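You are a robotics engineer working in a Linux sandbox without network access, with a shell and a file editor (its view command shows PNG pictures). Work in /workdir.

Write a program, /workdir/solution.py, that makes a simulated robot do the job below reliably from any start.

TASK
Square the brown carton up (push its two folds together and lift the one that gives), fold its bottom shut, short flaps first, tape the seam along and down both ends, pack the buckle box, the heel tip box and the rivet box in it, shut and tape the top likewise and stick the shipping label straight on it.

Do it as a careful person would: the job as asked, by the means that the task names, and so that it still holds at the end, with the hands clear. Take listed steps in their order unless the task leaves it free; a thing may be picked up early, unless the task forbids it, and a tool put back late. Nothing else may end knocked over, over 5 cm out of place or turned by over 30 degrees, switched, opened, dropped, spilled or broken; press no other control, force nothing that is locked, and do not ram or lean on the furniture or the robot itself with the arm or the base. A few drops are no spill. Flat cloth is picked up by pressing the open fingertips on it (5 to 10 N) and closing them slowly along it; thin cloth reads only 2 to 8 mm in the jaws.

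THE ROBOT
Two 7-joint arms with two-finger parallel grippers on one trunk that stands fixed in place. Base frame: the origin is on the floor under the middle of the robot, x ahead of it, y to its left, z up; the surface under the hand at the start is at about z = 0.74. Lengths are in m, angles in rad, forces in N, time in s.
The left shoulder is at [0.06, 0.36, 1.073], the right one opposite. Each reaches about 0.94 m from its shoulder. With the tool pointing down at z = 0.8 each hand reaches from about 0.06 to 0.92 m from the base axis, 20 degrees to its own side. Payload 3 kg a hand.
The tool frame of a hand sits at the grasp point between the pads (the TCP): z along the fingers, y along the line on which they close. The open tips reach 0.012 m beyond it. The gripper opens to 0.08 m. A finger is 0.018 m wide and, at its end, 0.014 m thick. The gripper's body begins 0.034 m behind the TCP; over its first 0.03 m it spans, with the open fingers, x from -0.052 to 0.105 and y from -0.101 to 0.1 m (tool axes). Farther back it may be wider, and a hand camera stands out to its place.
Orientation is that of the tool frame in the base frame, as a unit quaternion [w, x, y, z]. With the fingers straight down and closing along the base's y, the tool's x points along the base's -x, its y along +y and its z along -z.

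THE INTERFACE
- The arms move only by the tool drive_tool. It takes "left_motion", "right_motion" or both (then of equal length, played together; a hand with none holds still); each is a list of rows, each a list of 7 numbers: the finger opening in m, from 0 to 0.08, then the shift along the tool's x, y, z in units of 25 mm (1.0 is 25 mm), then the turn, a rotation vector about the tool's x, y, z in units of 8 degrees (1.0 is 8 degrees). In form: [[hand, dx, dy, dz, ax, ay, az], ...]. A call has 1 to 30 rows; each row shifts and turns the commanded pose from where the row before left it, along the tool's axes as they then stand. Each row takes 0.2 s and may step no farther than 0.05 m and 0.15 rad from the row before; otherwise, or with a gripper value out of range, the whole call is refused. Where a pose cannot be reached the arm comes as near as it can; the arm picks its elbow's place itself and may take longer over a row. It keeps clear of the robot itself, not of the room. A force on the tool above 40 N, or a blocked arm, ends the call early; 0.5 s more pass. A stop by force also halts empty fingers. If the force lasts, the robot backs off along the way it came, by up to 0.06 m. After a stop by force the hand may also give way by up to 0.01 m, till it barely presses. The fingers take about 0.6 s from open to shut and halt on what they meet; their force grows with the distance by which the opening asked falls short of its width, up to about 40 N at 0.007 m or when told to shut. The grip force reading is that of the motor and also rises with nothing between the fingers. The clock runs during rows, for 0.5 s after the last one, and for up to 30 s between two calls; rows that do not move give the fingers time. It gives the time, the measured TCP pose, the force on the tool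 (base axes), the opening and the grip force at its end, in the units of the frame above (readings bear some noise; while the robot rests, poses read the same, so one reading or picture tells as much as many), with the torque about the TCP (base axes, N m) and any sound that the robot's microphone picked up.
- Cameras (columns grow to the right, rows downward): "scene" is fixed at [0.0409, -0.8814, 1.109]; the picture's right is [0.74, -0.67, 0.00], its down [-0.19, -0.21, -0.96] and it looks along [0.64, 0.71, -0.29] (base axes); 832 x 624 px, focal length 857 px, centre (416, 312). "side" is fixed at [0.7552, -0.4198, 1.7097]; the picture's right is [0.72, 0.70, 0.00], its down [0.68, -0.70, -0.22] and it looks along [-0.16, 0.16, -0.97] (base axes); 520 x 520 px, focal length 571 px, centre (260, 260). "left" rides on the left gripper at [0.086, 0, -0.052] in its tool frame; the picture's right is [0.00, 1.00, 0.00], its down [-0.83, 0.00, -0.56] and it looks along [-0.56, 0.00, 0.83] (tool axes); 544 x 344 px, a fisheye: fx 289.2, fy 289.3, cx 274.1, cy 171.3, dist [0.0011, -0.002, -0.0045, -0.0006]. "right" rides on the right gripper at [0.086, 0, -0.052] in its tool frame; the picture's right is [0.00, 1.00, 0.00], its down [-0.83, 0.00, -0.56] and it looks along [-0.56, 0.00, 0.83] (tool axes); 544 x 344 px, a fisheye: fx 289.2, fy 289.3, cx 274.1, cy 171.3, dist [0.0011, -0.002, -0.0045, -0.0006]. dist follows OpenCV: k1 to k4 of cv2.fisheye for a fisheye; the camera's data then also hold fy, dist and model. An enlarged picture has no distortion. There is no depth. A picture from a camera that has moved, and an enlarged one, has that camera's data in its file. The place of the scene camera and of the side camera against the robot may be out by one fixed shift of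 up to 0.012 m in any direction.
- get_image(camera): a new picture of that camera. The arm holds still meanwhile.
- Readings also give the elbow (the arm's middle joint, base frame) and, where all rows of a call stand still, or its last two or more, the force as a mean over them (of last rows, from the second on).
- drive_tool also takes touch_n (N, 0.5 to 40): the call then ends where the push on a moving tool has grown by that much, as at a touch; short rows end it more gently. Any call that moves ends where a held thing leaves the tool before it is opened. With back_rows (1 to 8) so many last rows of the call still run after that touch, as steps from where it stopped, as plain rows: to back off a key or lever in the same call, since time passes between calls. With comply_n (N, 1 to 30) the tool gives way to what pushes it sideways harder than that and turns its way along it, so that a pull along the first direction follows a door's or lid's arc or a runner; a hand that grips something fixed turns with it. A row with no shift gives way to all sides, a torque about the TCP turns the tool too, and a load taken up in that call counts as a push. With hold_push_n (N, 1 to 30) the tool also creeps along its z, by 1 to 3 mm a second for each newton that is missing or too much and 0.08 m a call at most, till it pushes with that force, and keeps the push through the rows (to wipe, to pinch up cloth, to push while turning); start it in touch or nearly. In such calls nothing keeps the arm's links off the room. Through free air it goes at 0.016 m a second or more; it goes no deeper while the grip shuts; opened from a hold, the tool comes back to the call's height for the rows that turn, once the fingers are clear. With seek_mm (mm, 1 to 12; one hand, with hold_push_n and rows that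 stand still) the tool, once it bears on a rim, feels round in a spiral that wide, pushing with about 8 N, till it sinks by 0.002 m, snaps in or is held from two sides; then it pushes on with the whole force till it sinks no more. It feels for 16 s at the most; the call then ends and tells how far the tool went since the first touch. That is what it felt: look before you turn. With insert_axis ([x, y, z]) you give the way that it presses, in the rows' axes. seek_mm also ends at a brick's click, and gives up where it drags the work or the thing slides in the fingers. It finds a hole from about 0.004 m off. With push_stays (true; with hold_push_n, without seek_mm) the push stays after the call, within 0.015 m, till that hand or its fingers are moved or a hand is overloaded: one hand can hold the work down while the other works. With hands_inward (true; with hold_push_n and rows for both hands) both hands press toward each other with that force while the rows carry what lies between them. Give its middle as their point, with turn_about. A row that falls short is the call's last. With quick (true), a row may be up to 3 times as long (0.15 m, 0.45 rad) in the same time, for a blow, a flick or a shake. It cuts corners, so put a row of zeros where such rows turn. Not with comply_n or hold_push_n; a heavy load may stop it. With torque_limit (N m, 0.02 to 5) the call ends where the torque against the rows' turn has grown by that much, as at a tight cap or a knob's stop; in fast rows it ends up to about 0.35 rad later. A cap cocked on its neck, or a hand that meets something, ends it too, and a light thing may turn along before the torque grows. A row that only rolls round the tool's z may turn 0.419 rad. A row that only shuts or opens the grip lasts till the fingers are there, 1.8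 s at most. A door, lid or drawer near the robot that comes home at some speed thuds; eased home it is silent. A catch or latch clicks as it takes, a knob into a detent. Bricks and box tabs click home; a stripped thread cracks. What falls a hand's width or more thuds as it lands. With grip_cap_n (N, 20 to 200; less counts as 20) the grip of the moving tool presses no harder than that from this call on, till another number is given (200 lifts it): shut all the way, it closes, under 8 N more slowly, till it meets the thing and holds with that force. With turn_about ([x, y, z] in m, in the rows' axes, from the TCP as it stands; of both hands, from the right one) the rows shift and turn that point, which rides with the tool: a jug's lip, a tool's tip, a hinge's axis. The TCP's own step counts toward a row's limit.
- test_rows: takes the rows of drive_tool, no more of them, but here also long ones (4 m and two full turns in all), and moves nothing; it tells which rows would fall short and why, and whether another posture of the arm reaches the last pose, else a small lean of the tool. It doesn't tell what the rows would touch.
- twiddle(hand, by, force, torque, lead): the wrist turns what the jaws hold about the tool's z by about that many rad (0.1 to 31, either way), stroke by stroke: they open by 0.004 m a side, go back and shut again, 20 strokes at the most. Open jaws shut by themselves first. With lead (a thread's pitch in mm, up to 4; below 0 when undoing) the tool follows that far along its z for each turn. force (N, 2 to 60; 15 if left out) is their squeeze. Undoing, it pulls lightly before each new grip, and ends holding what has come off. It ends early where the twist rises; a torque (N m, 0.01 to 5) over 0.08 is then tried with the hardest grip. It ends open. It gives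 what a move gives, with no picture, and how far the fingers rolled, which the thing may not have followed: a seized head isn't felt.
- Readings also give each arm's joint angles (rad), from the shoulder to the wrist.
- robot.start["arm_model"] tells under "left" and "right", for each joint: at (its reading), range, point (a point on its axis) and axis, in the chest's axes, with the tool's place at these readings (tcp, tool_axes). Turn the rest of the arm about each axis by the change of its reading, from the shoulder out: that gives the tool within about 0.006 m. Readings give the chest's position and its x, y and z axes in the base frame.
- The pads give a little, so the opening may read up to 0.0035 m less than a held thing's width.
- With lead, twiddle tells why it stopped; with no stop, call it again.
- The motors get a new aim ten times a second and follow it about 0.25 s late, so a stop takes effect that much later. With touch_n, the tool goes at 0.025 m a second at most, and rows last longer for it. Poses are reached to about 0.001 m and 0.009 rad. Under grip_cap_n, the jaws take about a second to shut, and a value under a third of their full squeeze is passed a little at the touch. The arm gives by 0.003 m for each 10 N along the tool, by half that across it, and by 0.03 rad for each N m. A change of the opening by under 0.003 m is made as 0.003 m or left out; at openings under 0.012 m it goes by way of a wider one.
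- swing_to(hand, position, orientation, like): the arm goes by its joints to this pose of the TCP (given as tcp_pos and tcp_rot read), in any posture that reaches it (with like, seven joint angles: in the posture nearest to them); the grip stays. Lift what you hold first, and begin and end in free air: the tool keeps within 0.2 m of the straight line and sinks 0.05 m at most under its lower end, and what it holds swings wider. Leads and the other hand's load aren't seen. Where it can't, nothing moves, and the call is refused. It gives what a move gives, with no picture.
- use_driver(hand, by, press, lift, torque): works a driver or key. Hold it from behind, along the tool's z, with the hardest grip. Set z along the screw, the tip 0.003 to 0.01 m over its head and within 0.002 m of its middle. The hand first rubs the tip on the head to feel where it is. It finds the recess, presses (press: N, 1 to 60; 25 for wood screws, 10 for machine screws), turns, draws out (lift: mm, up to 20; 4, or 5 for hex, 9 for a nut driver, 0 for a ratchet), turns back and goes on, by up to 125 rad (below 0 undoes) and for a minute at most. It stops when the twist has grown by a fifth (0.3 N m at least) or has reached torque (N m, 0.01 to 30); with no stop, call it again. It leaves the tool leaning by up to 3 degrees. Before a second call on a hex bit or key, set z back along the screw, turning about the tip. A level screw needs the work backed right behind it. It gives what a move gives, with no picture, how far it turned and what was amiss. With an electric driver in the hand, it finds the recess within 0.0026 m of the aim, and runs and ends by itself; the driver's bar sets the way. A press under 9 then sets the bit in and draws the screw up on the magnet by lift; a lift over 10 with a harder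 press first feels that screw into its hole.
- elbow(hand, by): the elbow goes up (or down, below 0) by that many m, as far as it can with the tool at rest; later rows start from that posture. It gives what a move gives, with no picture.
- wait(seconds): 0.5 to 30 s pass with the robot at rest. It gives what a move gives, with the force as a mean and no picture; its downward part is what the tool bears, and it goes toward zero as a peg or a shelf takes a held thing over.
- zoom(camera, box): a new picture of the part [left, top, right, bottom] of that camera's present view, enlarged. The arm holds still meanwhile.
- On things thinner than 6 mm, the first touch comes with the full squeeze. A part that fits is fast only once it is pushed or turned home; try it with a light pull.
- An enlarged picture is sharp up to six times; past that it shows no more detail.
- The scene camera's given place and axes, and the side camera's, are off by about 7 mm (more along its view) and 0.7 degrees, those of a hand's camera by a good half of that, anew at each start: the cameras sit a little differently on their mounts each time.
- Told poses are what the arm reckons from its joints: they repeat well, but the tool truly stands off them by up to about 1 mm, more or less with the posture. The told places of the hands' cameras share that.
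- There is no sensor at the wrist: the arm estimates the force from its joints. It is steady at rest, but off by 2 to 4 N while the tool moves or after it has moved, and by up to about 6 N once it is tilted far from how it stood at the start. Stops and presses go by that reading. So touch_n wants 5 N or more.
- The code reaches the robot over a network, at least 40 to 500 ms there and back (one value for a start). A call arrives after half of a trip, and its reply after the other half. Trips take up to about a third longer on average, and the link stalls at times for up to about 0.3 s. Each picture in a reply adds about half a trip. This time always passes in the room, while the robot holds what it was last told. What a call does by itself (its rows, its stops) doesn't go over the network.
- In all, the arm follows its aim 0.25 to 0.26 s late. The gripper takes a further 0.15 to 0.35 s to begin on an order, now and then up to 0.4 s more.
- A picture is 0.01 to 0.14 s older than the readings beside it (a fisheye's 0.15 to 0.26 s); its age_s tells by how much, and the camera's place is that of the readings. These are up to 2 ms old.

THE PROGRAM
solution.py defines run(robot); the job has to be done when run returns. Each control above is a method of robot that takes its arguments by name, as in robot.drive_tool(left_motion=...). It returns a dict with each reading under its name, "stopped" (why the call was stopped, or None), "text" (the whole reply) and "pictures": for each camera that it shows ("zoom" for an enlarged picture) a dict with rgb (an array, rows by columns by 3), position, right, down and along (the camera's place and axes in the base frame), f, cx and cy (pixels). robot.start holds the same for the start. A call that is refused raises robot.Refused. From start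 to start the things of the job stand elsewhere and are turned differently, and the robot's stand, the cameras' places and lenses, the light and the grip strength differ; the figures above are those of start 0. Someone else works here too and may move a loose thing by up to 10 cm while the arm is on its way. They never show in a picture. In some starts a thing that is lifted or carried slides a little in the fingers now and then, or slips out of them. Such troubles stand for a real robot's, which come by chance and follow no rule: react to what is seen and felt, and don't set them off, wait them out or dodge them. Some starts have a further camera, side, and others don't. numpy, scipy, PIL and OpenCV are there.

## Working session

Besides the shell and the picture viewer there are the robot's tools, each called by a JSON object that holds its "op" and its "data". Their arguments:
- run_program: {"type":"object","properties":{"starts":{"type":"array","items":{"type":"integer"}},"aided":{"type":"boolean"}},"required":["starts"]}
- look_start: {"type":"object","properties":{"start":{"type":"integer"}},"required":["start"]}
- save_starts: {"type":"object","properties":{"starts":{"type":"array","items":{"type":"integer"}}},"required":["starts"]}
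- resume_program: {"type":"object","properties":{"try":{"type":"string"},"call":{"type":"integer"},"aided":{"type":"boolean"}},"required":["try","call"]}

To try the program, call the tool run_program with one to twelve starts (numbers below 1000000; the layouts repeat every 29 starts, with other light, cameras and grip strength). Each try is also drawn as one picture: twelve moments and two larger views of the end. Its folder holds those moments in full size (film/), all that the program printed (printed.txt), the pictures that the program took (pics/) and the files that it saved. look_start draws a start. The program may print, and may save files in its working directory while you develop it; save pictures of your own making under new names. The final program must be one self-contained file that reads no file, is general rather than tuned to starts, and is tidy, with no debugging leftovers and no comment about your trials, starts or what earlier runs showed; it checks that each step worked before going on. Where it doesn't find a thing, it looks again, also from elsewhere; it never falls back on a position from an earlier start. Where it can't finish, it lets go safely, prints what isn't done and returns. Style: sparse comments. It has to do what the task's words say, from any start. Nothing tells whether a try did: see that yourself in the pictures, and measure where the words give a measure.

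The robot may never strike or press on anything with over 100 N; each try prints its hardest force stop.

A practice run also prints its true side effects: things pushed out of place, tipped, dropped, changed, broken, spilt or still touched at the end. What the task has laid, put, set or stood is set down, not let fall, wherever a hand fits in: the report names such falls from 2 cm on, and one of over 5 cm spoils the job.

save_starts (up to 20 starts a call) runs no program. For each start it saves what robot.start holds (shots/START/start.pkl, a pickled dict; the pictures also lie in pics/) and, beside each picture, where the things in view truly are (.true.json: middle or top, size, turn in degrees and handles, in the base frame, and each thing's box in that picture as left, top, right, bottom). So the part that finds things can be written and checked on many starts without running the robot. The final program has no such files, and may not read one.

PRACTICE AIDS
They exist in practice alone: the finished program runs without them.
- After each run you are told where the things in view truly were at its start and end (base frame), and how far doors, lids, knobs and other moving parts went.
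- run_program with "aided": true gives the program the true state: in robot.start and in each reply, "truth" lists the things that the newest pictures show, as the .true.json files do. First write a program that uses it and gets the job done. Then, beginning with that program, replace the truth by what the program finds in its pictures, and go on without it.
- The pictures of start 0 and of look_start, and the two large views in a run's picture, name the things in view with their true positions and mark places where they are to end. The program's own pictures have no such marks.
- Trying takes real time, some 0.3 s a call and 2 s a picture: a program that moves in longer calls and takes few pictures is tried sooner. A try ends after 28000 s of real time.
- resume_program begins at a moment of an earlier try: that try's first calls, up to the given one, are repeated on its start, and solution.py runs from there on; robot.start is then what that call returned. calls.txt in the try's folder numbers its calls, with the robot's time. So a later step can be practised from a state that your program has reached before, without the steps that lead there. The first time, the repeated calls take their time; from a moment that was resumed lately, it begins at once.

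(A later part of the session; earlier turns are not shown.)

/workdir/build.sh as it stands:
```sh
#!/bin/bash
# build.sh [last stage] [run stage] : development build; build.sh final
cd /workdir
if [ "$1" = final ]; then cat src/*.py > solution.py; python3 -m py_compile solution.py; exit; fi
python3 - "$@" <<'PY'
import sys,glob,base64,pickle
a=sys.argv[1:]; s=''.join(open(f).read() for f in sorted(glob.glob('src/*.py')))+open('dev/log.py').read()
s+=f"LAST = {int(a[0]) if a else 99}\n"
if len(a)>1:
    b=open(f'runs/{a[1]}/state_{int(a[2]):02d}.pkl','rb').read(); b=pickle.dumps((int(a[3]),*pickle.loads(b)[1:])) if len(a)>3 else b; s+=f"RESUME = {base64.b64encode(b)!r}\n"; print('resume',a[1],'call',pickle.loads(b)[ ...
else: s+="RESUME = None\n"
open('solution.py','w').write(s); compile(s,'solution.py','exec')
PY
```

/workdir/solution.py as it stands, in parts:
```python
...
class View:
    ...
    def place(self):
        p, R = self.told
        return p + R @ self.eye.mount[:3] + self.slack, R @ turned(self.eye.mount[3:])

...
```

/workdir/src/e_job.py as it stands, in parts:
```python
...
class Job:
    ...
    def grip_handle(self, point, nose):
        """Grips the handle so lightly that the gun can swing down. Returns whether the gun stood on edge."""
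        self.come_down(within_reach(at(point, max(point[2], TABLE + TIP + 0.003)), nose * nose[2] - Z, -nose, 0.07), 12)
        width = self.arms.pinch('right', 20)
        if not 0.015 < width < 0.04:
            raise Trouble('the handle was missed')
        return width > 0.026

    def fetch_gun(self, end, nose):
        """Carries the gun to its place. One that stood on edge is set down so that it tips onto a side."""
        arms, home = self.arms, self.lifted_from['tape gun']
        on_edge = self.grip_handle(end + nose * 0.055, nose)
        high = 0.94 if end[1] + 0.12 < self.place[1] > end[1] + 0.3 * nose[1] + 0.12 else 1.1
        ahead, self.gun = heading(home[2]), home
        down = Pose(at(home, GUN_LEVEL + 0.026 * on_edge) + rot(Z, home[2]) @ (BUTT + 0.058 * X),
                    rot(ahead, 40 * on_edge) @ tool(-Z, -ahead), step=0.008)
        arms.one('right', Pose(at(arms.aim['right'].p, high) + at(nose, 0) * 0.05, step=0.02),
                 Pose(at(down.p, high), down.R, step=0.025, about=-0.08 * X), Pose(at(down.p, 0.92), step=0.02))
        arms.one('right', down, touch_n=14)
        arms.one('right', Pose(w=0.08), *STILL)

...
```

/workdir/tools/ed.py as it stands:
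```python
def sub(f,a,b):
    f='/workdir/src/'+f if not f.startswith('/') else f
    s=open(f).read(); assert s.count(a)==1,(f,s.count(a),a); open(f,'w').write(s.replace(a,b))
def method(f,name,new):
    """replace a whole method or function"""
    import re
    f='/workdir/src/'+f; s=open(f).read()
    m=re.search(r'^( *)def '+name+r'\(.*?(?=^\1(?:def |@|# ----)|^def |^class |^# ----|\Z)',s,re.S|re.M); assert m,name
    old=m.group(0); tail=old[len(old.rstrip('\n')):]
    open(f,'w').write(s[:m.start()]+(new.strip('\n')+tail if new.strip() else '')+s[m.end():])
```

```bash
cd /workdir; cat src/d_poses.py src/d_tape.py src/g_shut.py
```

```text
# ---------------------------------------------------------------- hand poses at the carton

class Carton:
    """Where the standing carton is: its middle, the directions along and across it, and its flaps' angles."""

    def __init__(self, values, level):
        self.middle = at(values, level)
        self.yaw = values[2]
        self.along, self.across = heading(self.yaw), heading(self.yaw + 90)
        self.long_flaps, self.short_flaps = values[4::2], values[5::2]

    def point(self, along=0.0, across=0.0, up=0.0):
        return self.middle + self.along * along + self.across * across + Z * up

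    def hinge(self, kind, out):
        return self.middle + out * ((SHORT if kind == 'long' else LONG) + BOARD / 2) + Z * HINGE[kind]


def edge_on(point, out, lean, w, camera=1, step=0.048):
    """Both fingertips' edges at a point of a face that looks outward; the camera outward, or inward."""
    R = tool(-Z * cos(lean) - out * sin(lean), out * camera)
    return Pose(point - R @ vec(-0.009 * camera, 0, TIP), R, w, step)


def flap_axes(out, angle):
    return Z * cos(angle) - out * sin(angle), out * cos(angle) + Z * sin(angle)


def on_short_flap(box, out, angle, gap=0.0):
    """Shut fingers bearing on the outer face of a short flap that is folded in by an angle."""
    flap, face = flap_axes(out, angle)
    lean = np.interp(angle, [100, 150], [45, 30])
    fingers = -Z * cos(lean) - out * sin(lean)
    R = tool(fingers, box.across)
    side = R[:, 1] * np.sign(R[:, 1] @ out)
    bulge = max(-(fingers * TIP + side * 0.014) @ face, -(fingers * TIP - side * 0.014) @ face,
                -(side * 0.026 - fingers * 0.022) @ face)
    radius = np.interp(angle, [60, 100], [0.055, 0.04])
    return Pose(box.hinge('short', out) + flap * radius + face * (0.002 + bulge + gap) + box.across * 0.025, R, 0.0)


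def on_long_flap(box, out, angle, gap=0.0):
    flap, face = flap_axes(out, angle)
    pose = edge_on(box.hinge('long', out) + flap * 0.062 + face * (0.002 + gap), out, 45, 0.04)
    return pose._replace(p=pose.p + face * 0.018 * max(0, -pose.R[:, 0] @ face))


def on_both_long_flaps(box, angle, press=0.0):
    """A fingertip on each long flap, near the robot's end of the seam."""
    opening = np.clip(2 * (SHORT + BOARD / 2 - 0.06 * sin(angle)), 0, 0.08)
    return Pose(box.point(-0.06, 0, HINGE['long'] + 0.06 * cos(angle) + 0.002 + TIP - press), tool(-Z, -box.along), opening)


def carried(hold, point, to, turn, step=0.03):
    """The pose that takes a point held from a pose to another place, turned."""
    return Pose(to + turn @ (hold.p - point), turn @ hold.R, None, step, hold.R.T @ (point - hold.p))


def on_long_wall(hand, point, yaw, roll, gap, step=0.048):
    """A level hand with both fingertips on a long wall, across from a point within the carton."""
    across = heading(yaw + 90)
    out = across * SIDE[hand]
    return Pose(point + out * (SHORT + BOARD + TIP + gap), rot(across, roll) @ tool(-out, Z), 0.04, step)


def gun_grip(place):
    return Pose(at(place, GUN_LEVEL) + rot(Z, place[2]) @ GRIP, rot(Z, place[2]) @ DOWN, 0.06)


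def within_reach(point, fingers, camera, w):
    """The right hand at a point, its roll kept within the wrist's range, leaning toward the shoulder where reach asks it."""
    outward = bearing(point - SHOULDER['right'])
    camera = heading(outward + 225 + np.clip(wrap(bearing(camera) - outward - 225), -158, 158))
    for lean in np.arange(0, 0.6, 0.05):
        pose = Pose(point + Z * 0.012 * lean, tool(fingers + heading(outward) * lean, camera), w)
        if stretch('right', pose) < REACH:
            break
    return pose


def label_grip(tip, ahead, pitch, w=None, step=0.048):
    R = tool(ahead * cos(pitch) - Z * sin(pitch), np.cross(Z, ahead))
    return Pose(tip - R[:, 2] * TIP, R, w, step)



# ---------------------------------------------------------------- one pass of tape

class Taping:
    """The right hand takes the tape gun over the carton, from the far end to the near one, while the left holds it."""

    def __init__(self, arms, box):
        self.arms, self.box = arms, box
        self.along, self.across = box.along, box.across
        self.lever = ROLLER - GRIP

    def axes(self, tilt):
        nose = self.along * cos(tilt) - Z * sin(tilt)
        return np.column_stack([nose, np.cross(nose, self.across), -self.across])

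    def give(self, tilt, normal):
        """How far the roller gives way for each newton, as wrist and jaws yield most across the handle."""
        lever = unit(self.axes(tilt) @ self.lever)
        return 0.00185 * normal - 0.0015 * lever * (lever @ normal)

    def on(self, point, tilt, normal=Z, force=0.0, step=0.005):
        """The gun with its handle tilted up from the seam and its roller pushed on a point."""
        axes = self.axes(tilt)
        roller = point + normal * ROLLER_RADIUS - self.give(tilt, normal) * force
        return Pose(roller - axes @ self.lever, axes @ DOWN, None, step, DOWN @ self.lever)

    def go(self, *way):
        self.arms.one('right', *way)

    def roller(self):
        p, R = self.arms.pose('right')
        return p + R @ DOWN @ self.lever

    def feel(self, point, tilt, normal, least=3):
        """Feels for a face with the roller, by force and torque or the jaws' give, and returns where it is."""
        arms = self.arms

        def load():
            return np.concatenate([arms.force('right'), arms.torque('right') / 0.06])

        self.go(self.on(point + normal * 0.006, tilt, normal, step=0.003), *STILL)
        free, width = load(), arms.width('right')
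        newton = np.concatenate([normal, np.cross(self.roller() - arms.pose('right')[0], normal) / 0.06])
        for depth in np.arange(-0.002, 0.022, 0.0015):
            self.go(self.on(point - normal * depth, tilt, normal, step=0.003), *STILL)
            push = (load() - free) @ newton / (newton @ newton)
            if push > least or arms.width('right') > width + 0.0004:
                return point - normal * (depth - max(push, least) * self.give(tilt, normal) @ normal)
        raise Trouble('the roller did not meet the carton')

    def straighten(self):
        """Hangs the gun nose down and pushes it against the carton's side, which undoes any droop in the jaws."""
        side = self.box.point(0.075, TABLE - GUN_LEVEL - SHORT - BOARD, 0.005)
        way = ((0.11, 0.04, 0.03), (0.1, 0, 0.03), (0.01, 0, 0.015), (-0.003, 0, 0.004), (-0.003, 0, 0.004),
               (0.01, 0, 0.01))
        self.go(Pose(at(self.arms.aim['right'].p, 0.96), step=0.02),
                *(self.on(side - self.across * gap + Z * up, 92, self.along, step=step) for gap, up, step in way))

    def far_end(self):
        """Rolls the tape up the far end, till it is heard to come off the roll. Returns where that corner was felt."""
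        along = self.along
        far = self.box.point(LONG + BOARD, 0, TOP)
        clear = far + along * 0.008 - Z * TAB
        self.go(self.on(far + along * 0.012 - self.across * 0.113 - Z * 0.02, 92, along, step=0.02),
                self.on(clear + along * 0.008, 92, along, step=0.02), self.on(clear, 92, along, step=0.004), *STILL)
        sag = clear + along * ROLLER_RADIUS - self.roller()
        far = self.feel(far + sag - Z * TAB, 92, along) + Z * TAB
        weak_jaws = self.arms.reply['right_grasp_force'] < 30
        for force in vec(5.8, 8, 10) + 3 * weak_jaws:
            self.go(self.on(far - Z * TAB, 92, along, force, 0.002), Pose(), self.on(far, 92, along, force),
                    self.on(far + Z * 0.003, 92, unit(along + Z)))
            if self.arms.heard('rip'):
                return far
            self.go(self.on(far + along * 0.004, 92, along), self.on(far + along * 0.004 - Z * TAB, 92, along))
        raise Trouble('the tape did not take on the far end')

    def onto_seam(self, far):
        """Comes down behind the far corner, where the long flaps begin, and starts along the seam."""
        first = far - self.along * 0.011
        self.go(self.on(first + Z * 0.012, 84))
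        self.lever = self.lever + X * (self.feel(first + Z * 0.003, 84, Z, 5)[2] - far[2])
        self.go(self.on(first, 84, Z, 9, 0.002), self.on(far - self.along * 0.065, 100, Z, 8))
        if self.arms.force('right') @ self.along > 8 or self.arms.width('right') > 0.025:
            raise Trouble('the roller is caught')

    def near_end(self, near):
        """Rolls the tape down the near end with the handle almost level, where the jaws bear the push best."""
        out = -self.along
        first = near - Z * 0.006
        self.go(self.on(near, 42, Z, 6.5), self.on(near, 42, unit(Z + out), 1), self.on(near + out * 0.003, 42, out),
                self.on(first + out * 0.008, 8, out, step=0.012))
        first = self.feel(first, 8, out)
        end = at(first, near[2] - TAB)
        self.go(self.on(first, 8, out, 7, 0.002), self.on(end + Z * 0.003, 8, out, 10, 0.004))
        return end

    def cut(self, end):
        self.go(self.on(end, 45, -self.along, 2, 0.012))
        for force in np.arange(4, 11, 1.5):
            self.go(self.on(end, 58, -self.along, force, 0.004), Pose())
            if self.arms.heard('snap'):
                return

    def run(self):
        arms, along, across = self.arms, self.along, self.across
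        self.straighten()
        far = self.far_end()
        self.onto_seam(far)
        near = far - along * 2 * (LONG + BOARD)
        arms.one('left', arms.shifted('left', Z * 0.03, step=0.01), arms.shifted('left', Z * 0.08 + across * 0.2))
        self.go(self.on(near + along * 0.09, 75, Z, 8), self.on(near + along * 0.022, 42, Z, 6.5))
        press = Pose(self.box.point(0.01, 0.045, TOP + 0.01), tool(-Z * cos(20) - across * sin(20), -along), 0.0)
        arms.one('left', press._replace(p=press.p + Z * 0.05 + across * 0.12), Pose(press.p + Z * 0.018),
                 press._replace(step=0.004))
        arms.bear(20, left=-Z)
        end = self.near_end(near)
        self.cut(end)
        self.go(self.on(end - along * 0.022, 58, -along, step=0.008),
                self.on(end - along * 0.022 + Z * 0.015 - across * 0.15, 58, -along, step=0.02))
        arms.one('left', arms.shifted('left', Z * 0.03, step=0.01), arms.shifted('left', Z * 0.11 + across * 0.12))
        self.go(self.on(far - along * 0.16 + Z * 0.02 - across * 0.25, 62, step=0.025))


    # ---- folding

    def fit_carton(self, views):
        """Fits the standing carton, first as it should be, then anywhere near and with its flaps at other stages."""
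        shape = standing(self.level, self.lower)
        spread = (0.05, 0.05, 20, 2, 10, 10, 10, 10)
        fits = [fit(views, shape, brown, vec(*self.place, 90, *self.flaps * 2), spread, WIDE)]
        for flaps in (self.flaps, (0, 0), (0, 65), (40, 85), (90, 90)):
            if max(f.match for f in fits) > 0.75:
                break
            guess = search(views, shape, brown, vec(*self.place, 90, *flaps * 2), 0.14, np.arange(-45, 135, 10), 0.02)
            fits.append(fit(views, shape, brown, guess, spread, WIDE))
        return max(fits, key=lambda f: f.match)

    def find_carton(self, hands=SIDE):
        for azimuth, distance in ((70, 0.36), (35, 0.42), (100, 0.4)):
            self.views = self.look_from_sides(at(self.place, self.level + 0.02), azimuth, distance, hands=hands)
            found = self.fit_carton(self.views)
            if found.match > 0.6:
                self.place = found.values[:3]
                return Carton(found.values, self.level)
        raise Trouble('the carton was not found')

    def turn_carton(self, box, goal):
        """Slides the carton to a place and turns it on the way, by one of its long flaps."""
        arms = self.arms
        out, angle = -box.across, box.long_flaps[0]
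        hold = Pose(box.hinge('long', out) + Z * 0.053 - out * 0.03 * sin(angle), tool(-Z, -box.along), 0.03 + 0.05 * abs(sin(angle)))
        arms.move(left=self.parked('left'), right=hold._replace(p=hold.p + Z * 0.09))
        arms.one('right', hold._replace(step=0.02))
        if arms.pinch('right', 200) < 0.001:
            raise Trouble('the flap was missed')
        start = at(box.middle, box.yaw)
        between = np.linspace(start, goal, 3 + int(abs(goal[2] - box.yaw) / 12))[1:-1]
        way = [start, *(cleared(self.fixtures, place, (LONG, SHORT), 0.02) for place in between), goal]
        arms.one('right', *(carried(hold, box.middle, at(place, self.level + 0.002), rot(Z, place[2] - box.yaw), 0.007)
                            for place in way))
        arms.one('right', Pose(w=0.03))
        self.place = goal

    def fold_short_flaps(self, box):
        """Both hands fold the short flaps well past level, so that they spring back less."""
        arms = self.arms
        outs = {hand: box.along * side for hand, side in SIDE.items()}

        def way(hand, angles):
            return [on_short_flap(box, outs[hand], angle) for angle in angles]

        def near(hand):
            pose = on_short_flap(box, outs[hand], 0, 0.04)
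            return [pose._replace(p=pose.p + Z * 0.08), on_short_flap(box, outs[hand], 0, 0.015)]

        arms.both(near)
        arms.both(lambda hand: way(hand, steps(-10, 115, 4.3)))
        self.flaps = (0, 65)
        arms.wait(8)
        arms.both(lambda hand: way(hand, steps(115, 50, 6)))
        arms.both(lambda hand: arms.shifted(hand, Z * 0.08 + outs[hand] * 0.1))

    def fold_long_flaps(self, box):
        """The right hand keeps the short flaps down till the left has the first long flap over them."""
        arms = self.arms
        along, across = box.along, box.across
        hinge = box.hinge('long', across)
        hold = Pose(hinge + Z * 0.055 - along * 0.097, tool(along, Z), 0.03)
        press = Pose(box.point(0, -0.04, HINGE['short'] + 0.011), tool(-Z, -across), 0.08)

        def rolled(angle):
            return carried(hold, hinge, hinge, rot(along, angle), 0.004)

        arms.move(left=[hold._replace(p=hold.p - along * 0.04 + across * 0.05 + Z * 0.12), Pose(hold.p - along * 0.04)],
                  right=press._replace(p=press.p + Z * 0.13))
        arms.one('right', Pose(press.p + Z * 0.045), press._replace(step=0.006))
        arms.one('left', hold._replace(step=0.01))
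        if arms.pinch('left', 40) < 0.001:
            raise Trouble('the flap was missed')
        arms.one('left', rolled(40))
        arms.one('right', Pose(press.p + Z * 0.04, step=0.01), Pose(press.p + Z * 0.13))
        arms.one('left', rolled(68))
        near = on_long_flap(box, -across, 0, 0.04)
        arms.one('right', near._replace(p=near.p + Z * 0.08), on_long_flap(box, -across, 0, 0.015),
                 *(on_long_flap(box, -across, angle) for angle in steps(-10, 90, 3)))
        self.flaps = (40, 85)
        arms.wait(3)
        arms.one('right', *(on_long_flap(box, -across, angle) for angle in steps(90, 40, 5)))
        arms.one('right', arms.shifted('right', Z * 0.1 - across * 0.15))
        arms.one('left', rolled(40), Pose(w=0.025), Pose(), Pose())
        arms.one('left', arms.shifted('left', flap_axes(across, 40)[0] * 0.04 - along * 0.01, step=0.01))
        arms.one('left', arms.shifted('left', Z * 0.1))

    def fold_flaps(self):
        """Does whatever the carton still needs till its long flaps lean over the short ones."""
        for _ in range(10):
            box = self.find_carton()
            if min(box.long_flaps) > 28:
                return box
            if min(box.short_flaps) > 45:
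                step, goal = self.fold_long_flaps, self.taping_spot()
                ready = span(self.place, goal) < 0.008 and abs(box.yaw - goal[2]) < 3
            else:
                step, goal = self.fold_short_flaps, self.spot(0.09, 0.125) + 90 * Z
                ready = span(self.place, goal) < 0.1 and abs(box.yaw - goal[2]) < 8
            if ready:
                self.attempt(step, box)
            else:
                self.attempt(self.turn_carton, box, goal)
        raise Trouble('the flaps would not fold')

    # ---- taping

    def hold_shut(self, box):
        arms = self.arms
        first = on_both_long_flaps(box, 30)
        arms.move(left=first._replace(p=first.p + Z * 0.05), right=self.parked('right'))
        arms.one('left', first._replace(p=first.p + Z * 0.02), *(on_both_long_flaps(box, a) for a in steps(30, 90, 5)),
                 on_both_long_flaps(box, 90, 0.006)._replace(step=0.003))
        arms.bear(12, left=-Z)

    def tape_once(self, box):
        self.hold_shut(box)
        self.take_gun()
        self.arms.bear(16, left=-Z)
        Taping(self.arms, box).run()
        self.flaps = (90, 90)
        self.put_gun(self.lifted_from['tape gun'], 0.2)

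    def is_taped(self, box):
        """Whether tape, told from the card beside it by its tint, runs along the seam and down both ends."""
        near, far = (box.point(end * (LONG + BOARD), 0, TOP) for end in (-1, 1))
        views = self.look(left=view_of('left', near, 0.34, box.yaw - 58, 48), right=view_of('right', far, 0.36, box.yaw + 120, 48))

        def taped(view, point, run):
            def tint(aside):
                patch = [point + box.across * (aside + u) + run * v for u in (-0.003, 0, 0.003) for v in (-0.003, 0, 0.003)]
                return vec(view.mean(view.warm, patch), view.mean(view.sunny, patch))
            return min(np.abs(tint(0.011 * side) - tint(0.045 * side)).sum() for side in (-1, 1)) > 0.04

        seam = [any(taped(view, box.point(u, 0, TOP), box.along) for view in views) for u in np.linspace(-0.09, 0.09, 10)]
        tabs = [np.mean([taped(view, end - Z * down, Z) for down in (0.014, 0.022, 0.03, 0.038)]) > 0.7
                for view, end in zip(views, (near, far))]
        return all(seam + tabs)

    def tape_shut(self):
        for done in range(7):
            box = self.fold_flaps()
            if min(box.long_flaps) > 72 and self.is_taped(box):
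                return
            if done < 6 and not self.attempt(self.tape_once, box):
                self.return_gun()
        raise Trouble('the tape would not stick')
```

```bash
cd /workdir; cat src/f_square.py src/h_pack.py
```

```text
    # ---- squaring up

    def find_tube(self, expected):
        """Finds the carton while it lies, flat or opened, with its yaw such that it opens by its right fold."""
        for azimuth, distance, turn in ((55, 0.4, 40), (25, 0.45, 90), (85, 0.42, 90)):
            views = self.look_from_sides(at(self.place, TABLE + 0.03), azimuth, distance, 55)
            fits = []
            for opening in sorted((2, 30, 60, 90), key=lambda angle: abs(angle - expected)):
                guess = search(views, tube, brown, vec(*self.place, opening), 0.14,
                               self.place[2] + np.arange(-turn, turn + 1, 10), 0.02)
                fits.append(fit(views, tube, brown, guess, (0.05, 0.05, 20, 1 if opening == 2 else 20), WIDE))
                if fits[-1].match > 0.8:
                    break
            best = max(fits, key=lambda f: f.match)
            if best.match > 0.5:
                self.place = best.values[:3].copy()
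                if best.values[3] < 12:
                    self.place[2] = max(self.place[2] + vec(0, 180), key=lambda yaw: self.slits(views, yaw))
                self.place[2] = wrap(self.place[2] + 90) - 90
                return best.values[3]
        raise Trouble('the carton was not found')

    def slits(self, views, yaw):
        """How dark it is where the slits between the flat's upper flaps would be at a yaw."""
        across = np.concatenate([np.linspace(0.06, 0.11, 8), -np.linspace(0.06, 0.11, 8)])
        grid = np.array([[[u, v, 0] for u in np.linspace(-0.04, -0.02, 21)] for v in across])
        points = at(self.place, TABLE + 0.0125) + grid @ rot(Z, yaw).T
        lights = [sample(view.light, view.pixels(points)) for view in views]
        return sum(np.median(np.median(light, axis=1) - light.min(1)) for light in lights)

    def drag_flat(self, goal):
        """Slides the flat to a place under the right fingertips, clear of the other things. Circling eases its turn."""
        start = self.place
        turn = np.clip(goal[2] - start[2], -100, 100)
        goal = vec(*goal[:2], start[2] + turn)
        things = np.vstack([self.fixtures, gun_rim(self.gun)])
        height = TABLE + 0.008 + TIP
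        first = rot(Z, -turn / 2) @ DOWN
        way = []
        for k, f in enumerate(np.linspace(0, 1, 13 + int(abs(turn) / 2))[1:]):
            sway = min(0.009, abs(turn) / 2000, (1 - f) * 0.1)
            place = cleared(things, start + (goal - start) * vec(min(1, 2 * f), min(1, 2 * f), f), FLAT, 0.011 + sway)
            way.append(Pose(at(place, height) + heading(60 * k) * sway, rot(Z, turn * f) @ first, step=0.016))
        self.arms.move(left=self.parked('left'), right=Pose(at(start, 0.95), first, 0.08))
        self.arms.one('right', Pose(at(start, height + 0.035)), Pose(at(start, height + 0.01), step=0.008), Pose(at(start, height), step=0.002))
        self.arms.one('right', *way, Pose(way[-1].p + Z * 0.02, step=0.01))
        self.place = goal

    def lay_flat_ready(self, goal):
        """Brings the flat to where both folds can be reached, moving the gun aside if it is in the way."""
        aside = self.gun.copy()
        while room(gun_rim(aside), goal, FLAT + (0.09, -0.01)) < 0:
            aside[1] -= 0.01
        if span(aside, self.gun) > 0:
            self.take_gun()
            self.put_gun(aside - Y * 0.01, 0.03)
            self.find_tube(0)
        for _ in range(6):
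            if span(self.place, goal) < 0.012 and abs(self.place[2] - goal[2]) < 4:
                return
            self.attempt(self.drag_flat, goal)
            self.find_tube(0)
        raise Trouble('the flat carton would not slide into place')

    def calibrate_eyes(self):
        for _ in range(3):
            target = at(self.place, TABLE)
            views = [view for azimuth in (25, 115, 70) for view in self.look_from_sides(target, azimuth, 0.36, 56)]
            found = calibrate(views, flat, brown, self.place)
            if found.match > 0.8:
                self.place = found.values
                return
            self.find_tube(0)
        raise Trouble('the views of the carton do not agree')

    def open_tube(self, start):
        """Pushes the two folds together and lifts the right one; the base slides away from the things on the left."""
        arms, right = self.arms, heading(self.place[2])
        left_fold = at(self.place, TABLE) - right * (LONG + SHORT * cos(start))

        def folds(angle, push, lift=0.0, step=0.005):
            base = left_fold + right * 1.6 * SHORT * (cos(start) - cos(angle))
            lean = np.clip(angle - 45, 5, 33)
            upper = base + right * 2 * (LONG + SHORT * cos(angle)) + Z * (BOARD + 2 * SHORT * sin(angle) + lift)
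            lower = base + Z * (np.interp(angle, (12, 25, 50, 65), (0.0014, 0.0028, 0.003, 0.005)) + 0.018 * sin(lean))
            return {'left': edge_on(lower + right * push, -right, lean, 0.04, 1, step),
                    'right': edge_on(upper - right * push, right, 15, 0.04, -1, step)}

        apart = folds(start, -0.008, -0.002 if start < 12 else 0)
        arms.both(lambda h: [apart[h]._replace(p=apart[h].p + Z * up, step=step)
                             for up, step in ((0.2, 0.048), (0.02, 0.048), (0, 0.006), (0, 0.006))])
        sag = {hand: arms.lag(hand)[2] * Z for hand in SIDE}

        def follow(pairs):
            arms.both(lambda h: [pair[h]._replace(p=pair[h].p + sag[h]) for pair in pairs])

        if start < 12:
            follow([folds(start, push, lift, 0.002) for push, lift in ((-0.004, -0.0015), (0.009, -0.001), (0.012, 0.002), (0.013, 0.01))]
                   + [folds(12, 0.01), folds(20, 0.007)])
            if (arms.force('right') - arms.force('left')) @ right / 2 < 5:
                raise Trouble('the folds were missed')
        else:
            follow([folds(start, 0.005, 0, 0.002)])
        follow([folds(angle, np.interp(angle, (30, 60), (0.005, 0.003)), np.interp(angle, (65, 80), (0, -0.005)))
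                for angle in steps(max(start, 20), max(start, 79) + 1, 10)])
        arms.bear(16, right=-Z)
        self.place[:2] = (left_fold + right * (1.6 * SHORT * (cos(start) - cos(80)) + LONG + 0.002))[:2]
        self.overfold()

    def overfold(self):
        """Leans the opened carton well past square, so that it springs back to square."""
        arms, right = self.arms, heading(self.place[2])
        base = at(self.place, TABLE + BOARD) + right * LONG

        def at_fold(angle, press):
            return edge_on(base + (2 * SHORT - press) * (right * cos(angle) + Z * sin(angle)), right, 15, 0.04, -1, 0.008)

        press = (at_fold(80, 0).p - arms.aim['right'].p)[2]
        arms.move(left=[arms.shifted('left', Z * 0.01 - right * 0.012, step=0.005), arms.shifted('left', Z * 0.2 - right * 0.1)],
                  right=[at_fold(84, press), at_fold(90, press)])
        arms.one('right', *(at_fold(a, np.interp(a, (100, 130), (press, 0.001))) for a in steps(90, 133, 7)))
        arms.wait(8)
        arms.one('right', *(at_fold(a, -0.004) for a in (120, 105, 90, 75)))
        arms.one('right', arms.shifted('right', Z * 0.05 + right * 0.03))

    def release_folds(self):
        """Lets the carton spring back before the hands rise, or they would carry it along."""
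        arms, right = self.arms, heading(self.place[2])
        arms.move(left=arms.shifted('left', Z * 0.002 - right * 0.003), right=arms.shifted('right', right * 0.06 + Z * 0.01, step=0.006))
        arms.one('right', arms.shifted('right', right * 0.03 + Z * 0.1))
        self.let_go()

    def square_up(self):
        goal = self.spot(FLAT[1] + 0.012, FLAT[0] + 0.047, 0.02, self.level_reach() - 0.01) - 90 * Z
        opening = self.find_tube(0)
        calibrated = False
        for _ in range(8):
            if opening > 80:
                return
            if opening < 12:
                self.lay_flat_ready(goal)
                if not calibrated:
                    self.calibrate_eyes()
                    calibrated = True
            elif self.place[1] < goal[1] - 0.04:
                self.attempt(self.push_tube, goal[1] - self.place[1], opening)
                opening = self.find_tube(opening)
                continue
            try:
                self.open_tube(2 if opening < 12 else opening)
            except Trouble as trouble:
                print('Trying again:', trouble)
                self.release_folds()
            opening = self.find_tube(90)
        raise Trouble('the carton would not open')

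    # ---- turning the carton

    def push_tube(self, by, opening):
        arms, right = self.arms, heading(self.place[2])
        wall = at(self.place, TABLE + 2 * SHORT * sin(opening) - 0.015) + right * (LONG + BOARD + SHORT * abs(cos(opening)))
        arms.move(left=self.parked('left'), right=edge_on(wall + right * 0.025 + Z * 0.1, right, 10, 0.06))
        arms.one('right', edge_on(wall + right * 0.025, right, 10, 0.06), edge_on(wall - right * by, right, 10, 0.06, step=0.012))
        arms.one('right', arms.shifted('right', right * 0.02))
        self.place[:2] -= right[:2] * by

    def upend(self, hold, middle, turns, goal):
        """Pinches a flap of the lying carton with the left hand, lifts it, turns it and stands it at a goal."""
        hold = hold._replace(R=rot(Z, -np.clip(bearing(hold.R[:, 2]), 0, 10)) @ hold.R)
        arms, back = self.arms, hold.R[:, 2] * -0.04
        arms.move(left=Pose(hold.p + back + Y * 0.15 + Z * 0.13, tool(-back, Z), 0.04), right=self.parked('right', 0.4))
        arms.one('left', hold._replace(p=hold.p + back + Z * 0.09), Pose(hold.p + back), hold._replace(step=0.012))
        if arms.pinch('left', 30) < 0.001:
            raise Trouble('the flap was missed')
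        high = max(goal[2] + 0.09, 0.93)
        arms.one('left', carried(hold, middle, at(middle, high), np.eye(3), 0.015),
                 *(carried(hold, middle, at(goal, high), turn) for turn in turns),
                 carried(hold, middle, goal + Z * 0.012, turns[-1], 0.02))
        self.place = vec(*goal[:2], 90)
        arms.one('left', carried(hold, middle, goal - Z * 0.002, turns[-1], 0.004), touch_n=8)
        arms.one('left', Pose(w=0.03))

    def lift_tube(self):
        """Lifts the opened carton by the upper flap of its bottom and stands it on the other end."""
        goal = at(self.spot(0.09, 0.125), ON_FLAPS)
        opening = self.find_tube(90)
        if self.place[1] < goal[1] - 0.05:
            self.push_tube(goal[1] - 0.02 - self.place[1], opening)
            opening = self.find_tube(90)
        right, ahead = heading(self.place[2]), heading(self.place[2] + 90)
        middle = at(self.place, TABLE + BOARD + SHORT * sin(opening))
        hold = Pose(middle - ahead * 0.1 + right * SHORT * cos(opening) + Z * (SHORT * sin(opening) + BOARD / 2),
                    tool(ahead, right), 0.04)
        upright = tool(-Z, Y) @ hold.R.T
        self.upend(hold, middle, [rot(Z, -90) @ upright, upright], goal)

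    def stand_up(self):
        for _ in range(4):
            lying = self.place
            self.attempt(self.lift_tube)
            if self.posture(lying=(tube, [*lying, 90]), upright=(standing(ON_FLAPS), [*self.place, 90, 0, 0, 0, 0])) == 'upright':
                return
            self.square_up()
        raise Trouble('the carton could not be stood up')

    def posture(self, **postures):
        """Tells which of several postures, each a shape and its likely values, the carton has come to rest in."""
        for azimuth, distance in ((70, 0.4), (35, 0.44), (100, 0.42)):
            views = self.look_from_sides(at(self.place, TABLE + 0.12), azimuth, distance)
            fits = {}
            for name, (shape, guess) in postures.items():
                guess = search(views, shape, brown, vec(*guess), 0.16, guess[2] + np.arange(-50, 51, 10), 0.02)
                fits[name] = fit(views, shape, brown, guess, (0.05, 0.05, 20, 8, 8, 8, 8, 8)[:len(guess)], WIDE)
            name = max(fits, key=lambda name: fits[name].match)
            if fits[name].match > 0.6:
                self.place = fits[name].values[:3]
                return name
        raise Trouble('the carton lies in a way that it cannot be taken from')

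    def tip_onto_end(self, box):
        """Clamps the carton between both hands and stands it on its far short wall, its open top to the robot."""
        arms = self.arms
        place = self.spot(0.13, 0.1, 0.04, self.level_reach())
        start, goal = box.point(-0.065, 0, 0.02), at(place, ON_END + 0.065) + X * 0.02

        def follow(*clamps):
            arms.both(lambda hand: [on_long_wall(hand, *clamp) for clamp in clamps])

        follow(*((start + Z * up, box.yaw, -45, gap, step) for up, gap, step in
                 ((0.14, 0.06, 0.048), (0.05, 0.025, 0.048), (0, 0.025, 0.048), (0, -0.002, 0.005))))
        arms.bear(9, **{hand: -box.across * side for hand, side in SIDE.items()})
        gap = (arms.aim['left'].p - arms.aim['right'].p) @ box.across / 2 - (SHORT + BOARD + TIP)
        follow((start + Z * 0.02, box.yaw, -45, gap, 0.006),
               *((at(start + (goal - start) * f, 0.96 + 0.02 * f), box.yaw * (1 - f), 90 * f - 45, gap, 0.01)
                 for f in np.linspace(0, 1, 5)),
               (goal + Z * 0.012, 0, 45, gap, 0.015), (goal, 0, 45, gap, 0.004), (goal, 0, 45, 0.025, 0.006),
               (goal + Z * 0.1, 0, 45, 0.06), *((goal + Z * 0.12, 0, roll, 0.06) for roll in steps(45, -45, 25)))
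        self.place = place

    def stand_upright(self):
        middle, ahead = at(self.place, ON_END), heading(self.place[2])
        hold = Pose(middle - ahead * 0.096 + Z * (LONG + BOARD / 2), tool(ahead, np.cross(Z, ahead)), 0.04)
        self.upend(hold, middle, [DOWN @ hold.R.T], at(self.spot(0.13, 0.195, 0.04), ON_BOTTOM))

    def turn_over(self):
        posture = 'bottom_up'
        for _ in range(8):
            if posture == 'bottom_up':
                self.attempt(self.tip_onto_end, self.find_carton())
            else:
                self.attempt(self.stand_upright)
            x, y = self.place[:2]
            posture = self.posture(bottom_up=(standing(ON_FLAPS), [x, y, 0, 90, 90, 90, 90, 90]), on_end=(on_end, [x, y, 0]),
                                   upright=(standing(ON_BOTTOM, 90), [x, y, 90, 90, 0, 0, 0, 0]))
            if posture == 'upright':
                self.level, self.lower, self.flaps = ON_BOTTOM, 90, (0, 0)
                return
        raise Trouble('the carton could not be turned over')

    # ---- packing

    def box_shape(self, size):
        def shape(values):
            on_tray = room(np.array([values[:2]]), self.tray, np.array(TRAY[:2]) / 2) < 0
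            return slab(size, TABLE + TRAY[2] * on_tray)(values)
        return shape

    def box_grip(self, hand, size, place):
        """Grips a box across its top, the camera on the side that suits the wrist, leaning clear of the feeder."""
        middle = bearing(at(place, 0) - SHOULDER[hand]) - 20 * SIDE[hand]
        R = rot(Z, middle + wrap(place[2] - middle, 180)) @ DOWN
        p = at(place, self.box_shape(size)(place)[0][:, 2].max() - 0.003)
        if room(rim(self.feeder, (0.075, 0.06), (-0.015, 0)), vec(*place[:2], place[2]), (0.021, 0.102)) < 0.012:
            toward = R[:, 1] * np.sign(R[:, 1] @ (at(self.feeder, 0) - p))
            R, p = rot(np.cross(toward, Z), 7) @ R, at(p, max(p[2], LABEL_LEVEL - 0.035))
        return Pose(p, R, min(size[1] + 0.03, 0.08))

    def release_pose(self, hand, box, offset):
        """As low in the carton as the hand goes between the flaps, leaning toward the shoulder where reach asks it."""
        for lean in range(0, 31, 3):
            R = rot(box.across, lean * SIDE[hand]) @ tool(-Z, box.across)
            pose = Pose(box.point(offset, 0, HINGE['long'] + FLAP - 0.029 + 0.075 * sin(lean)), R)
            if stretch(hand, pose._replace(p=pose.p + Z * 0.09)) < REACH:
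                break
        return pose

    def put_in(self, name, offset):
        arms, size = self.arms, BOXES[name]
        hand, idle = ('left', 'right') if self.place[1] > -0.25 else ('right', 'left')
        self.rise(1.0)
        arms.one(idle, self.parked(idle, 0.4 if idle == 'right' else 0.7))
        self.pick(name, hand, self.tray, self.box_shape(size), box_colour(name), range(0, 180, 10),
                  lambda place: self.box_grip(hand, size, place), 20, size[1])
        arms.one(hand, Pose(at(arms.aim[hand].p, 0.99), step=0.03))
        for _ in range(3):
            low = self.release_pose(hand, Carton(vec(*self.place, 90, 0, 0, 0, 0), self.level), offset)
            arms.one(hand, low._replace(p=low.p + Z * 0.1, step=0.03), Pose())
            found = self.fit_carton([self.view(hand, [block(Z * size[2] / 2, np.array(size) / 2 + 0.008)])])
            if found.match < 0.6 or span(found.values, self.place) < 0.005:
                break
            self.place = found.values[:3]
        arms.one(hand, low._replace(step=0.015))
        arms.one(hand, Pose(w=arms.width(hand) + 0.008))
        arms.one(hand, Pose(low.p + Z * 0.1))

    def filled(self):
        """The share of the carton's floor that is covered by boxes."""
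        box = self.find_carton()
        self.arms.one('left', self.parked('left'))
        view, = self.look(right=view_of('right', box.point(), 0.3, box.yaw - 90, 85))
        floor = [box.point(u, v, -0.01) for u in np.linspace(-0.1, 0.1, 60) for v in np.linspace(-0.07, 0.07, 40)]
        return view.mean(goods(view), floor)

    def pack(self):
        share = self.filled()
        for name, offset in zip(BOXES, (0.0, 0.056, -0.056)):
            enough = share + 0.035
            for _ in range(4):
                self.attempt(self.put_in, name, offset)
                share = self.filled()
                if share > enough:
                    break
            else:
                raise Trouble(f'the {name} could not be packed')

    # ---- labelling

    def find_label(self):
        shape = slab(LABEL, LABEL_LEVEL)
        near = self.feeder - heading(self.feeder[2]) * 0.038
        self.rise(0.98, 'left')
        for azimuth, distance in ((0, 0.22), (-25, 0.26), (25, 0.26)):
            views = self.look(left=view_of('left', at(near, LABEL_LEVEL), distance, near[2] + azimuth, 50))
            found = locate(views, shape, paper, near, 0.04, near[2] + np.arange(-15, 16, 5), 0.005)
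            if found.match > 0.5:
                return found.values
        return None

    def take_label(self, place):
        arms, ahead = self.arms, heading(place[2])
        tip = at(place, LABEL_LEVEL) - ahead * (LABEL[0] / 2 - 0.01)
        arms.one('left', label_grip(tip - ahead * 0.04 + Z * 0.1, ahead, 40, 0.03), label_grip(tip - ahead * 0.04, ahead, 40),
                 label_grip(tip, ahead, 40, step=0.008))
        arms.pinch('left', 20)
        arms.one('left', label_grip(tip - ahead * 0.01 + Z * 0.02, ahead, 40, step=0.005),
                 label_grip(tip - ahead * 0.05 + Z * 0.15, ahead, 40, step=0.015))

    def lay_label(self, box):
        """Sets the label's free end on the left long flap, lowers the rest along it and presses it down."""
        arms, along = self.arms, box.along
        end = box.point(LABEL[0] / 2, 0.039, TOP)

        def held(angle, up=0.0, step=0.004):
            tip = end + (LABEL[0] - 0.011) * (Z * sin(angle) - along * cos(angle)) + Z * up
            return label_grip(tip, along, np.interp(angle, (10, 46), (52, 40)), step=step)

        arms.one('left', held(46, 0.06, 0.025), held(46, 0.006, 0.01), held(46, -0.001, 0.002), *map(held, steps(46, 10, 3)))
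        arms.one('left', Pose(w=0.012))
        arms.one('left', arms.shifted('left', Z * 0.012 - along * 0.025, step=0.004), arms.shifted('left', Z * 0.07 - along * 0.05))
        middle = end - along * LABEL[0] / 2
        R = tool(-Z * cos(15) - box.across * sin(15), box.across)
        for opening in (0.025, 0.06):
            arms.one('left', Pose(middle + Z * 0.04, R, opening), Pose(middle + Z * 0.0125, step=0.006))
            arms.bear(9, left=-Z)
            arms.one('left', Pose(middle + Z * 0.04, step=0.01))

    def stick_label(self):
        self.arms.one('right', self.parked('right'))
        for _ in range(4):
            place = self.find_label()
            if place is None:
                break
            self.attempt(self.move_label, place)
            box = self.find_carton()
            found = locate(self.views, slab(LABEL, box.point(up=TOP)[2]), bare,
                           box.point(0, 0.039), 0.04, box.yaw + np.arange(-20, 21, 5), 0.005)
            if found.match > 0.6:
                if abs(found.values[2] - box.yaw) > 6:
                    raise Trouble('the label sits askew')
                return
        raise Trouble('the label is neither on the carton nor in its feeder')

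    def move_label(self, place):
        self.take_label(place)
        self.lay_label(self.find_carton(['right']))

    # ---- going through it

    def stages(self):
        return [('finding the things', self.survey), ('squaring the carton up', self.square_up),
                ('standing it bottom up', self.stand_up), ('folding the bottom', self.fold_flaps),
                ('taping the bottom', self.tape_shut), ('turning it over', self.turn_over), ('packing', self.pack),
                ('folding the top', self.fold_flaps), ('taping the top', self.tape_shut), ('labelling', self.stick_label),
                ('putting the tape gun back', self.return_gun)]


def run(robot):
    job = Job(robot)
    stages = job.stages()
    try:
        while stages:
            stages[0][1]()
            stages.pop(0)
    except (Trouble, robot.Refused) as trouble:
        print(f'Stopped: {trouble}. Not done:', ', '.join(name for name, _ in stages))
        for ending in (job.let_go, job.return_gun):
            with suppress(Trouble, robot.Refused):
                ending()
```

```bash
cd /workdir; cat > /tmp/e1.py <<'EOF'
exec(open('tools/ed.py').read())
sub('e_job.py','return width > 0.026','return width > 0.03')
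sub('e_job.py',"""        high = 0.94 if end[1] + 0.12 < self.place[1] > end[1] + 0.3 * nose[1] + 0.12 else 1.1
""","""        right_of_carton = end[1] + max(0.3 * nose[1], 0) + 0.12 < self.place[1]
        high = 0.94 if right_of_carton else 1.1
""")
EOF
python3 /tmp/e1.py; ./build.sh; tail -3 solution.py; cat dev/log.py; cat tools/s.sh tools/t.sh
```

```text
    TRACE.write(f'== end after call {spy.n}\n')
LAST = 99
RESUME = None
# ---- dev only
import pickle, sys, base64, traceback, time
np.set_printoptions(precision=4, suppress=True, linewidth=250)
TRACE = open('trace.txt', 'w', buffering=1)
JOINTS = open('joints.txt', 'w', buffering=1)
LOG = []; THINGS = []
_print = print
def print(*a): _print(*a); TRACE.write('PRINT ' + ' '.join(map(str, a)) + '\n')
def _f(v, k=3): return '(' + ' '.join(f'{x:.{k}f}' for x in v) + ')'
def _state(T):
    s = ''
    c = T.get('brown carton')
    if c: s += f" C{_f(c['centre'])} y{c['yaw']:.0f} t{c['tilt']}"
    for n in ('right wall', 'left wall'):
        if 'brown carton ' + n in T: s += f" w{T['brown carton ' + n]['now']:.0f}"; break
    for e in ('bottom', 'top'):
        s += ' ' + e[0].upper() + ':' + ','.join(f"{T[k]['now']:.0f}" if k in T else '' for n in ('left', 'right', 'front', 'back') for k in [f'brown carton {n} {e} flap'])
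    return s
class Spy:
    def __init__(s, robot, n): s.r = robot; s.n = n; s.start = dict(robot.start); s.truth = {}; s.Refused = robot.Refused; s.start.setdefault('arm_model', {h: {'range': [[-2.862, 2.862], [-1.728, 1.728], [-2.862, 2.862], [0.105, 3.037], [-2.862, 2.862], [-0.576, 3.124], [-3.648, 2.077]]} for h in SIDE})
    def __getattr__(s, name):
        def call(**k):
            fr = sys._getframe(1); names = []
            while fr and len(names) < 1:
                if fr.f_code.co_name not in ('play', 'move', 'one', 'both', 'wait', 'pinch', 'view', 'look', '<listcomp>', 'look_from_sides', '_view', '<lambda>', 'follow', '<dictcomp>', 'go'): names.append(f'{fr.f_code.co_name}:{fr.f_lineno}')
                fr = fr.f_back
            r = getattr(s.r, name)(**k); s.n += 1
            T = s.truth = {t['name']: t for t in r.get('truth', [])}
            THINGS.append((s.n, names[0], {k: (t['centre'], t.get('yaw'), t.get('tilt')) for k, t in T.items() if not k.startswith('brown carton ')},
                           {h: (r[h + '_tcp_pos'], r[h + '_tcp_rot'], r[h + '_width']) for h in SIDE if h + '_tcp_pos' in r}))
            if name != 'get_image': pickle.dump(THINGS, open('things.pkl', 'wb'))
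            line = f"{s.n} {r.get('clock', 0):.0f}s {names[0]} {name[:5]}"
            for h in SIDE:
                if h + '_tcp_pos' in r and (h + '_motion' in k or k.get('hand') == h or name == 'wait' or np.linalg.norm(r[h + '_contact_force']) > 5):
                    line += f" {h[0].upper()}{_f(r[h + '_tcp_pos'])} F{_f(r[h + '_contact_force'], 0)} w{r[h + '_width'] * 1000:.1f}" + (f" T{r['right_ft_torque'][1]:.2f} G{r['right_grasp_force']:.0f}" if h == 'right' and JOB.has_gun else '')
            if name != 'get_image': line += _state(T)
            if r.get("stopped"): line += " STOP " + r["stopped"].replace("stopped in row", "row").replace("the force on the tool passed its limit at", "").replace("(the readings are from after the stop)", "")[:70]
            for t in r.get('text', '').split('\n'):
                if 'out of reach' in t or 'fell short' in t: line += '\n   SHORT ' + t[:6] + t[t.find(':'):][:150] + str([r.get(h + '_joint angles') for h in SIDE if h in t[:6]])
            if 'left_joint angles' in r: JOINTS.write(f"{s.n} {names[0]} " + ' '.join(_f(r[h + '_joint angles'], 2) for h in SIDE) + '\n')
            for t in r.get('text', '').split('\n'):
                if 'sound' in t or 'heard' in t or 'thud' in t: line += ' SOUND ' + t[:60]
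            if name != "get_image": TRACE.write(line + "\n")
            if name == 'get_image':
                LOG.append(dict(n=s.n, hand=k['camera'], where=names[0], truth=T, mount=JOB.eyes[k['camera']].mount.copy(), cast=JOB.eyes[k['camera']].cast, w=JOB.arms.width(k['camera'])))
                pickle.dump(LOG, open('log.pkl', 'wb'))
            return r
        return call
def _watch(name):
    f = globals()[name]
    def g(*a, **k):
        r = f(*a, **k); c = sys._getframe(1).f_code.co_name
        if c not in ('calibrate',):
            if c == 'locate': c = sys._getframe(3).f_code.co_name
            TRACE.write(f'   {name} {c} {_f(r.values[:2], 4)} {_f(r.values[2:], 1)} m{r.match:.2f}' + (' ' + ' '.join(_f(e.mount * 1000, 1) for e in JOB.eyes.values()) if name == 'calibrate' else '') + '\n')
        return r
    globals()[name] = g
_watch('fit'); _watch('calibrate')
for _n in ('is_taped', 'filled', 'posture'):
    def _w(f, n=_n):
        def g(*a, **k):
            r = f(*a, **k); TRACE.write(f'   {n} -> {r}\n'); return r
        return g
    setattr(Job, _n, _w(getattr(Job, _n)))
_locate = locate
def locate(*a, **k): return _locate(*a, **k)
def run(robot):
    global JOB
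    first, n = 0, 0
    if RESUME: first, n, state, aim = pickle.loads(base64.b64decode(RESUME))
    spy = Spy(robot, n); JOB = job = Job(spy)
    if RESUME:
        for h, (m, c) in state.pop('eyes').items(): job.eyes[h].mount, job.eyes[h].cast = m, c
        if 'gun_home' in state: state['lifted_from'] = {'tape gun': state.pop('gun_home')}
        job.__dict__.update(state); job.arms.aim = {h: Pose(*a) for h, a in aim.items()}
    for k, stage in enumerate(job.stages()):
        stage = stage[-1] if isinstance(stage, tuple) else stage
        if k < first: continue
        state = {a: v for a, v in job.__dict__.items() if a not in ('robot', 'arms', 'eyes', 'views')}
        state['eyes'] = {h: (e.mount, e.cast) for h, e in job.eyes.items()}
        pickle.dump((k, spy.n, state, {h: tuple(a) for h, a in job.arms.aim.items()}), open(f'state_{k:02d}.pkl', 'wb'))
        TRACE.write(f'== {k} {stage.__name__} after call {spy.n}\n')
        if k > LAST: break
        try: stage()
        except Exception as e:
            tb = traceback.extract_tb(e.__traceback__)
            msg = f'FAILED {k} {stage.__name__}: {e!r} at ' + ' '.join(f'{t.name}:{t.lineno}' for t in tb[1:])
            print(msg); break
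    TRACE.write(f'== end after call {spy.n}\n')
#!/bin/bash
# s.sh run... : short summary of dev runs
cd /workdir/runs
for n in "$@"; do for d in ${n}_*; do
echo "$d: $(grep '^== ' $d/trace.txt | awk '{printf "%s@%s ", $2, $NF}')"
awk '/^[0-9]/{n=$1} /^PRINT|SHORT/{print "  " n ": " $0} /STOP|thud/{s=$0; sub(/.*(STOP|SOUND)/,"",s); printf " [%s %s:%s]", $1, $3, s} END{print ""}' $d/trace.txt | cut -c1-${W:-230}
done; done
#!/bin/bash
# t.sh run [from stage] : trace without the fits
R=$(ls -d /workdir/runs/$1* | head -1)
awk -v k="${2:-0}" '/^== /{on=($2>=k)} on' $R/trace.txt | grep -v "${X:-zzzz}" | sed 's/ drive//; s/(0\./(./g; s/ 0\./ ./g; s/-0\./-./g; s/-0\([ ,)]\)/0\1/g' | cut -c1-${W:-170}
```

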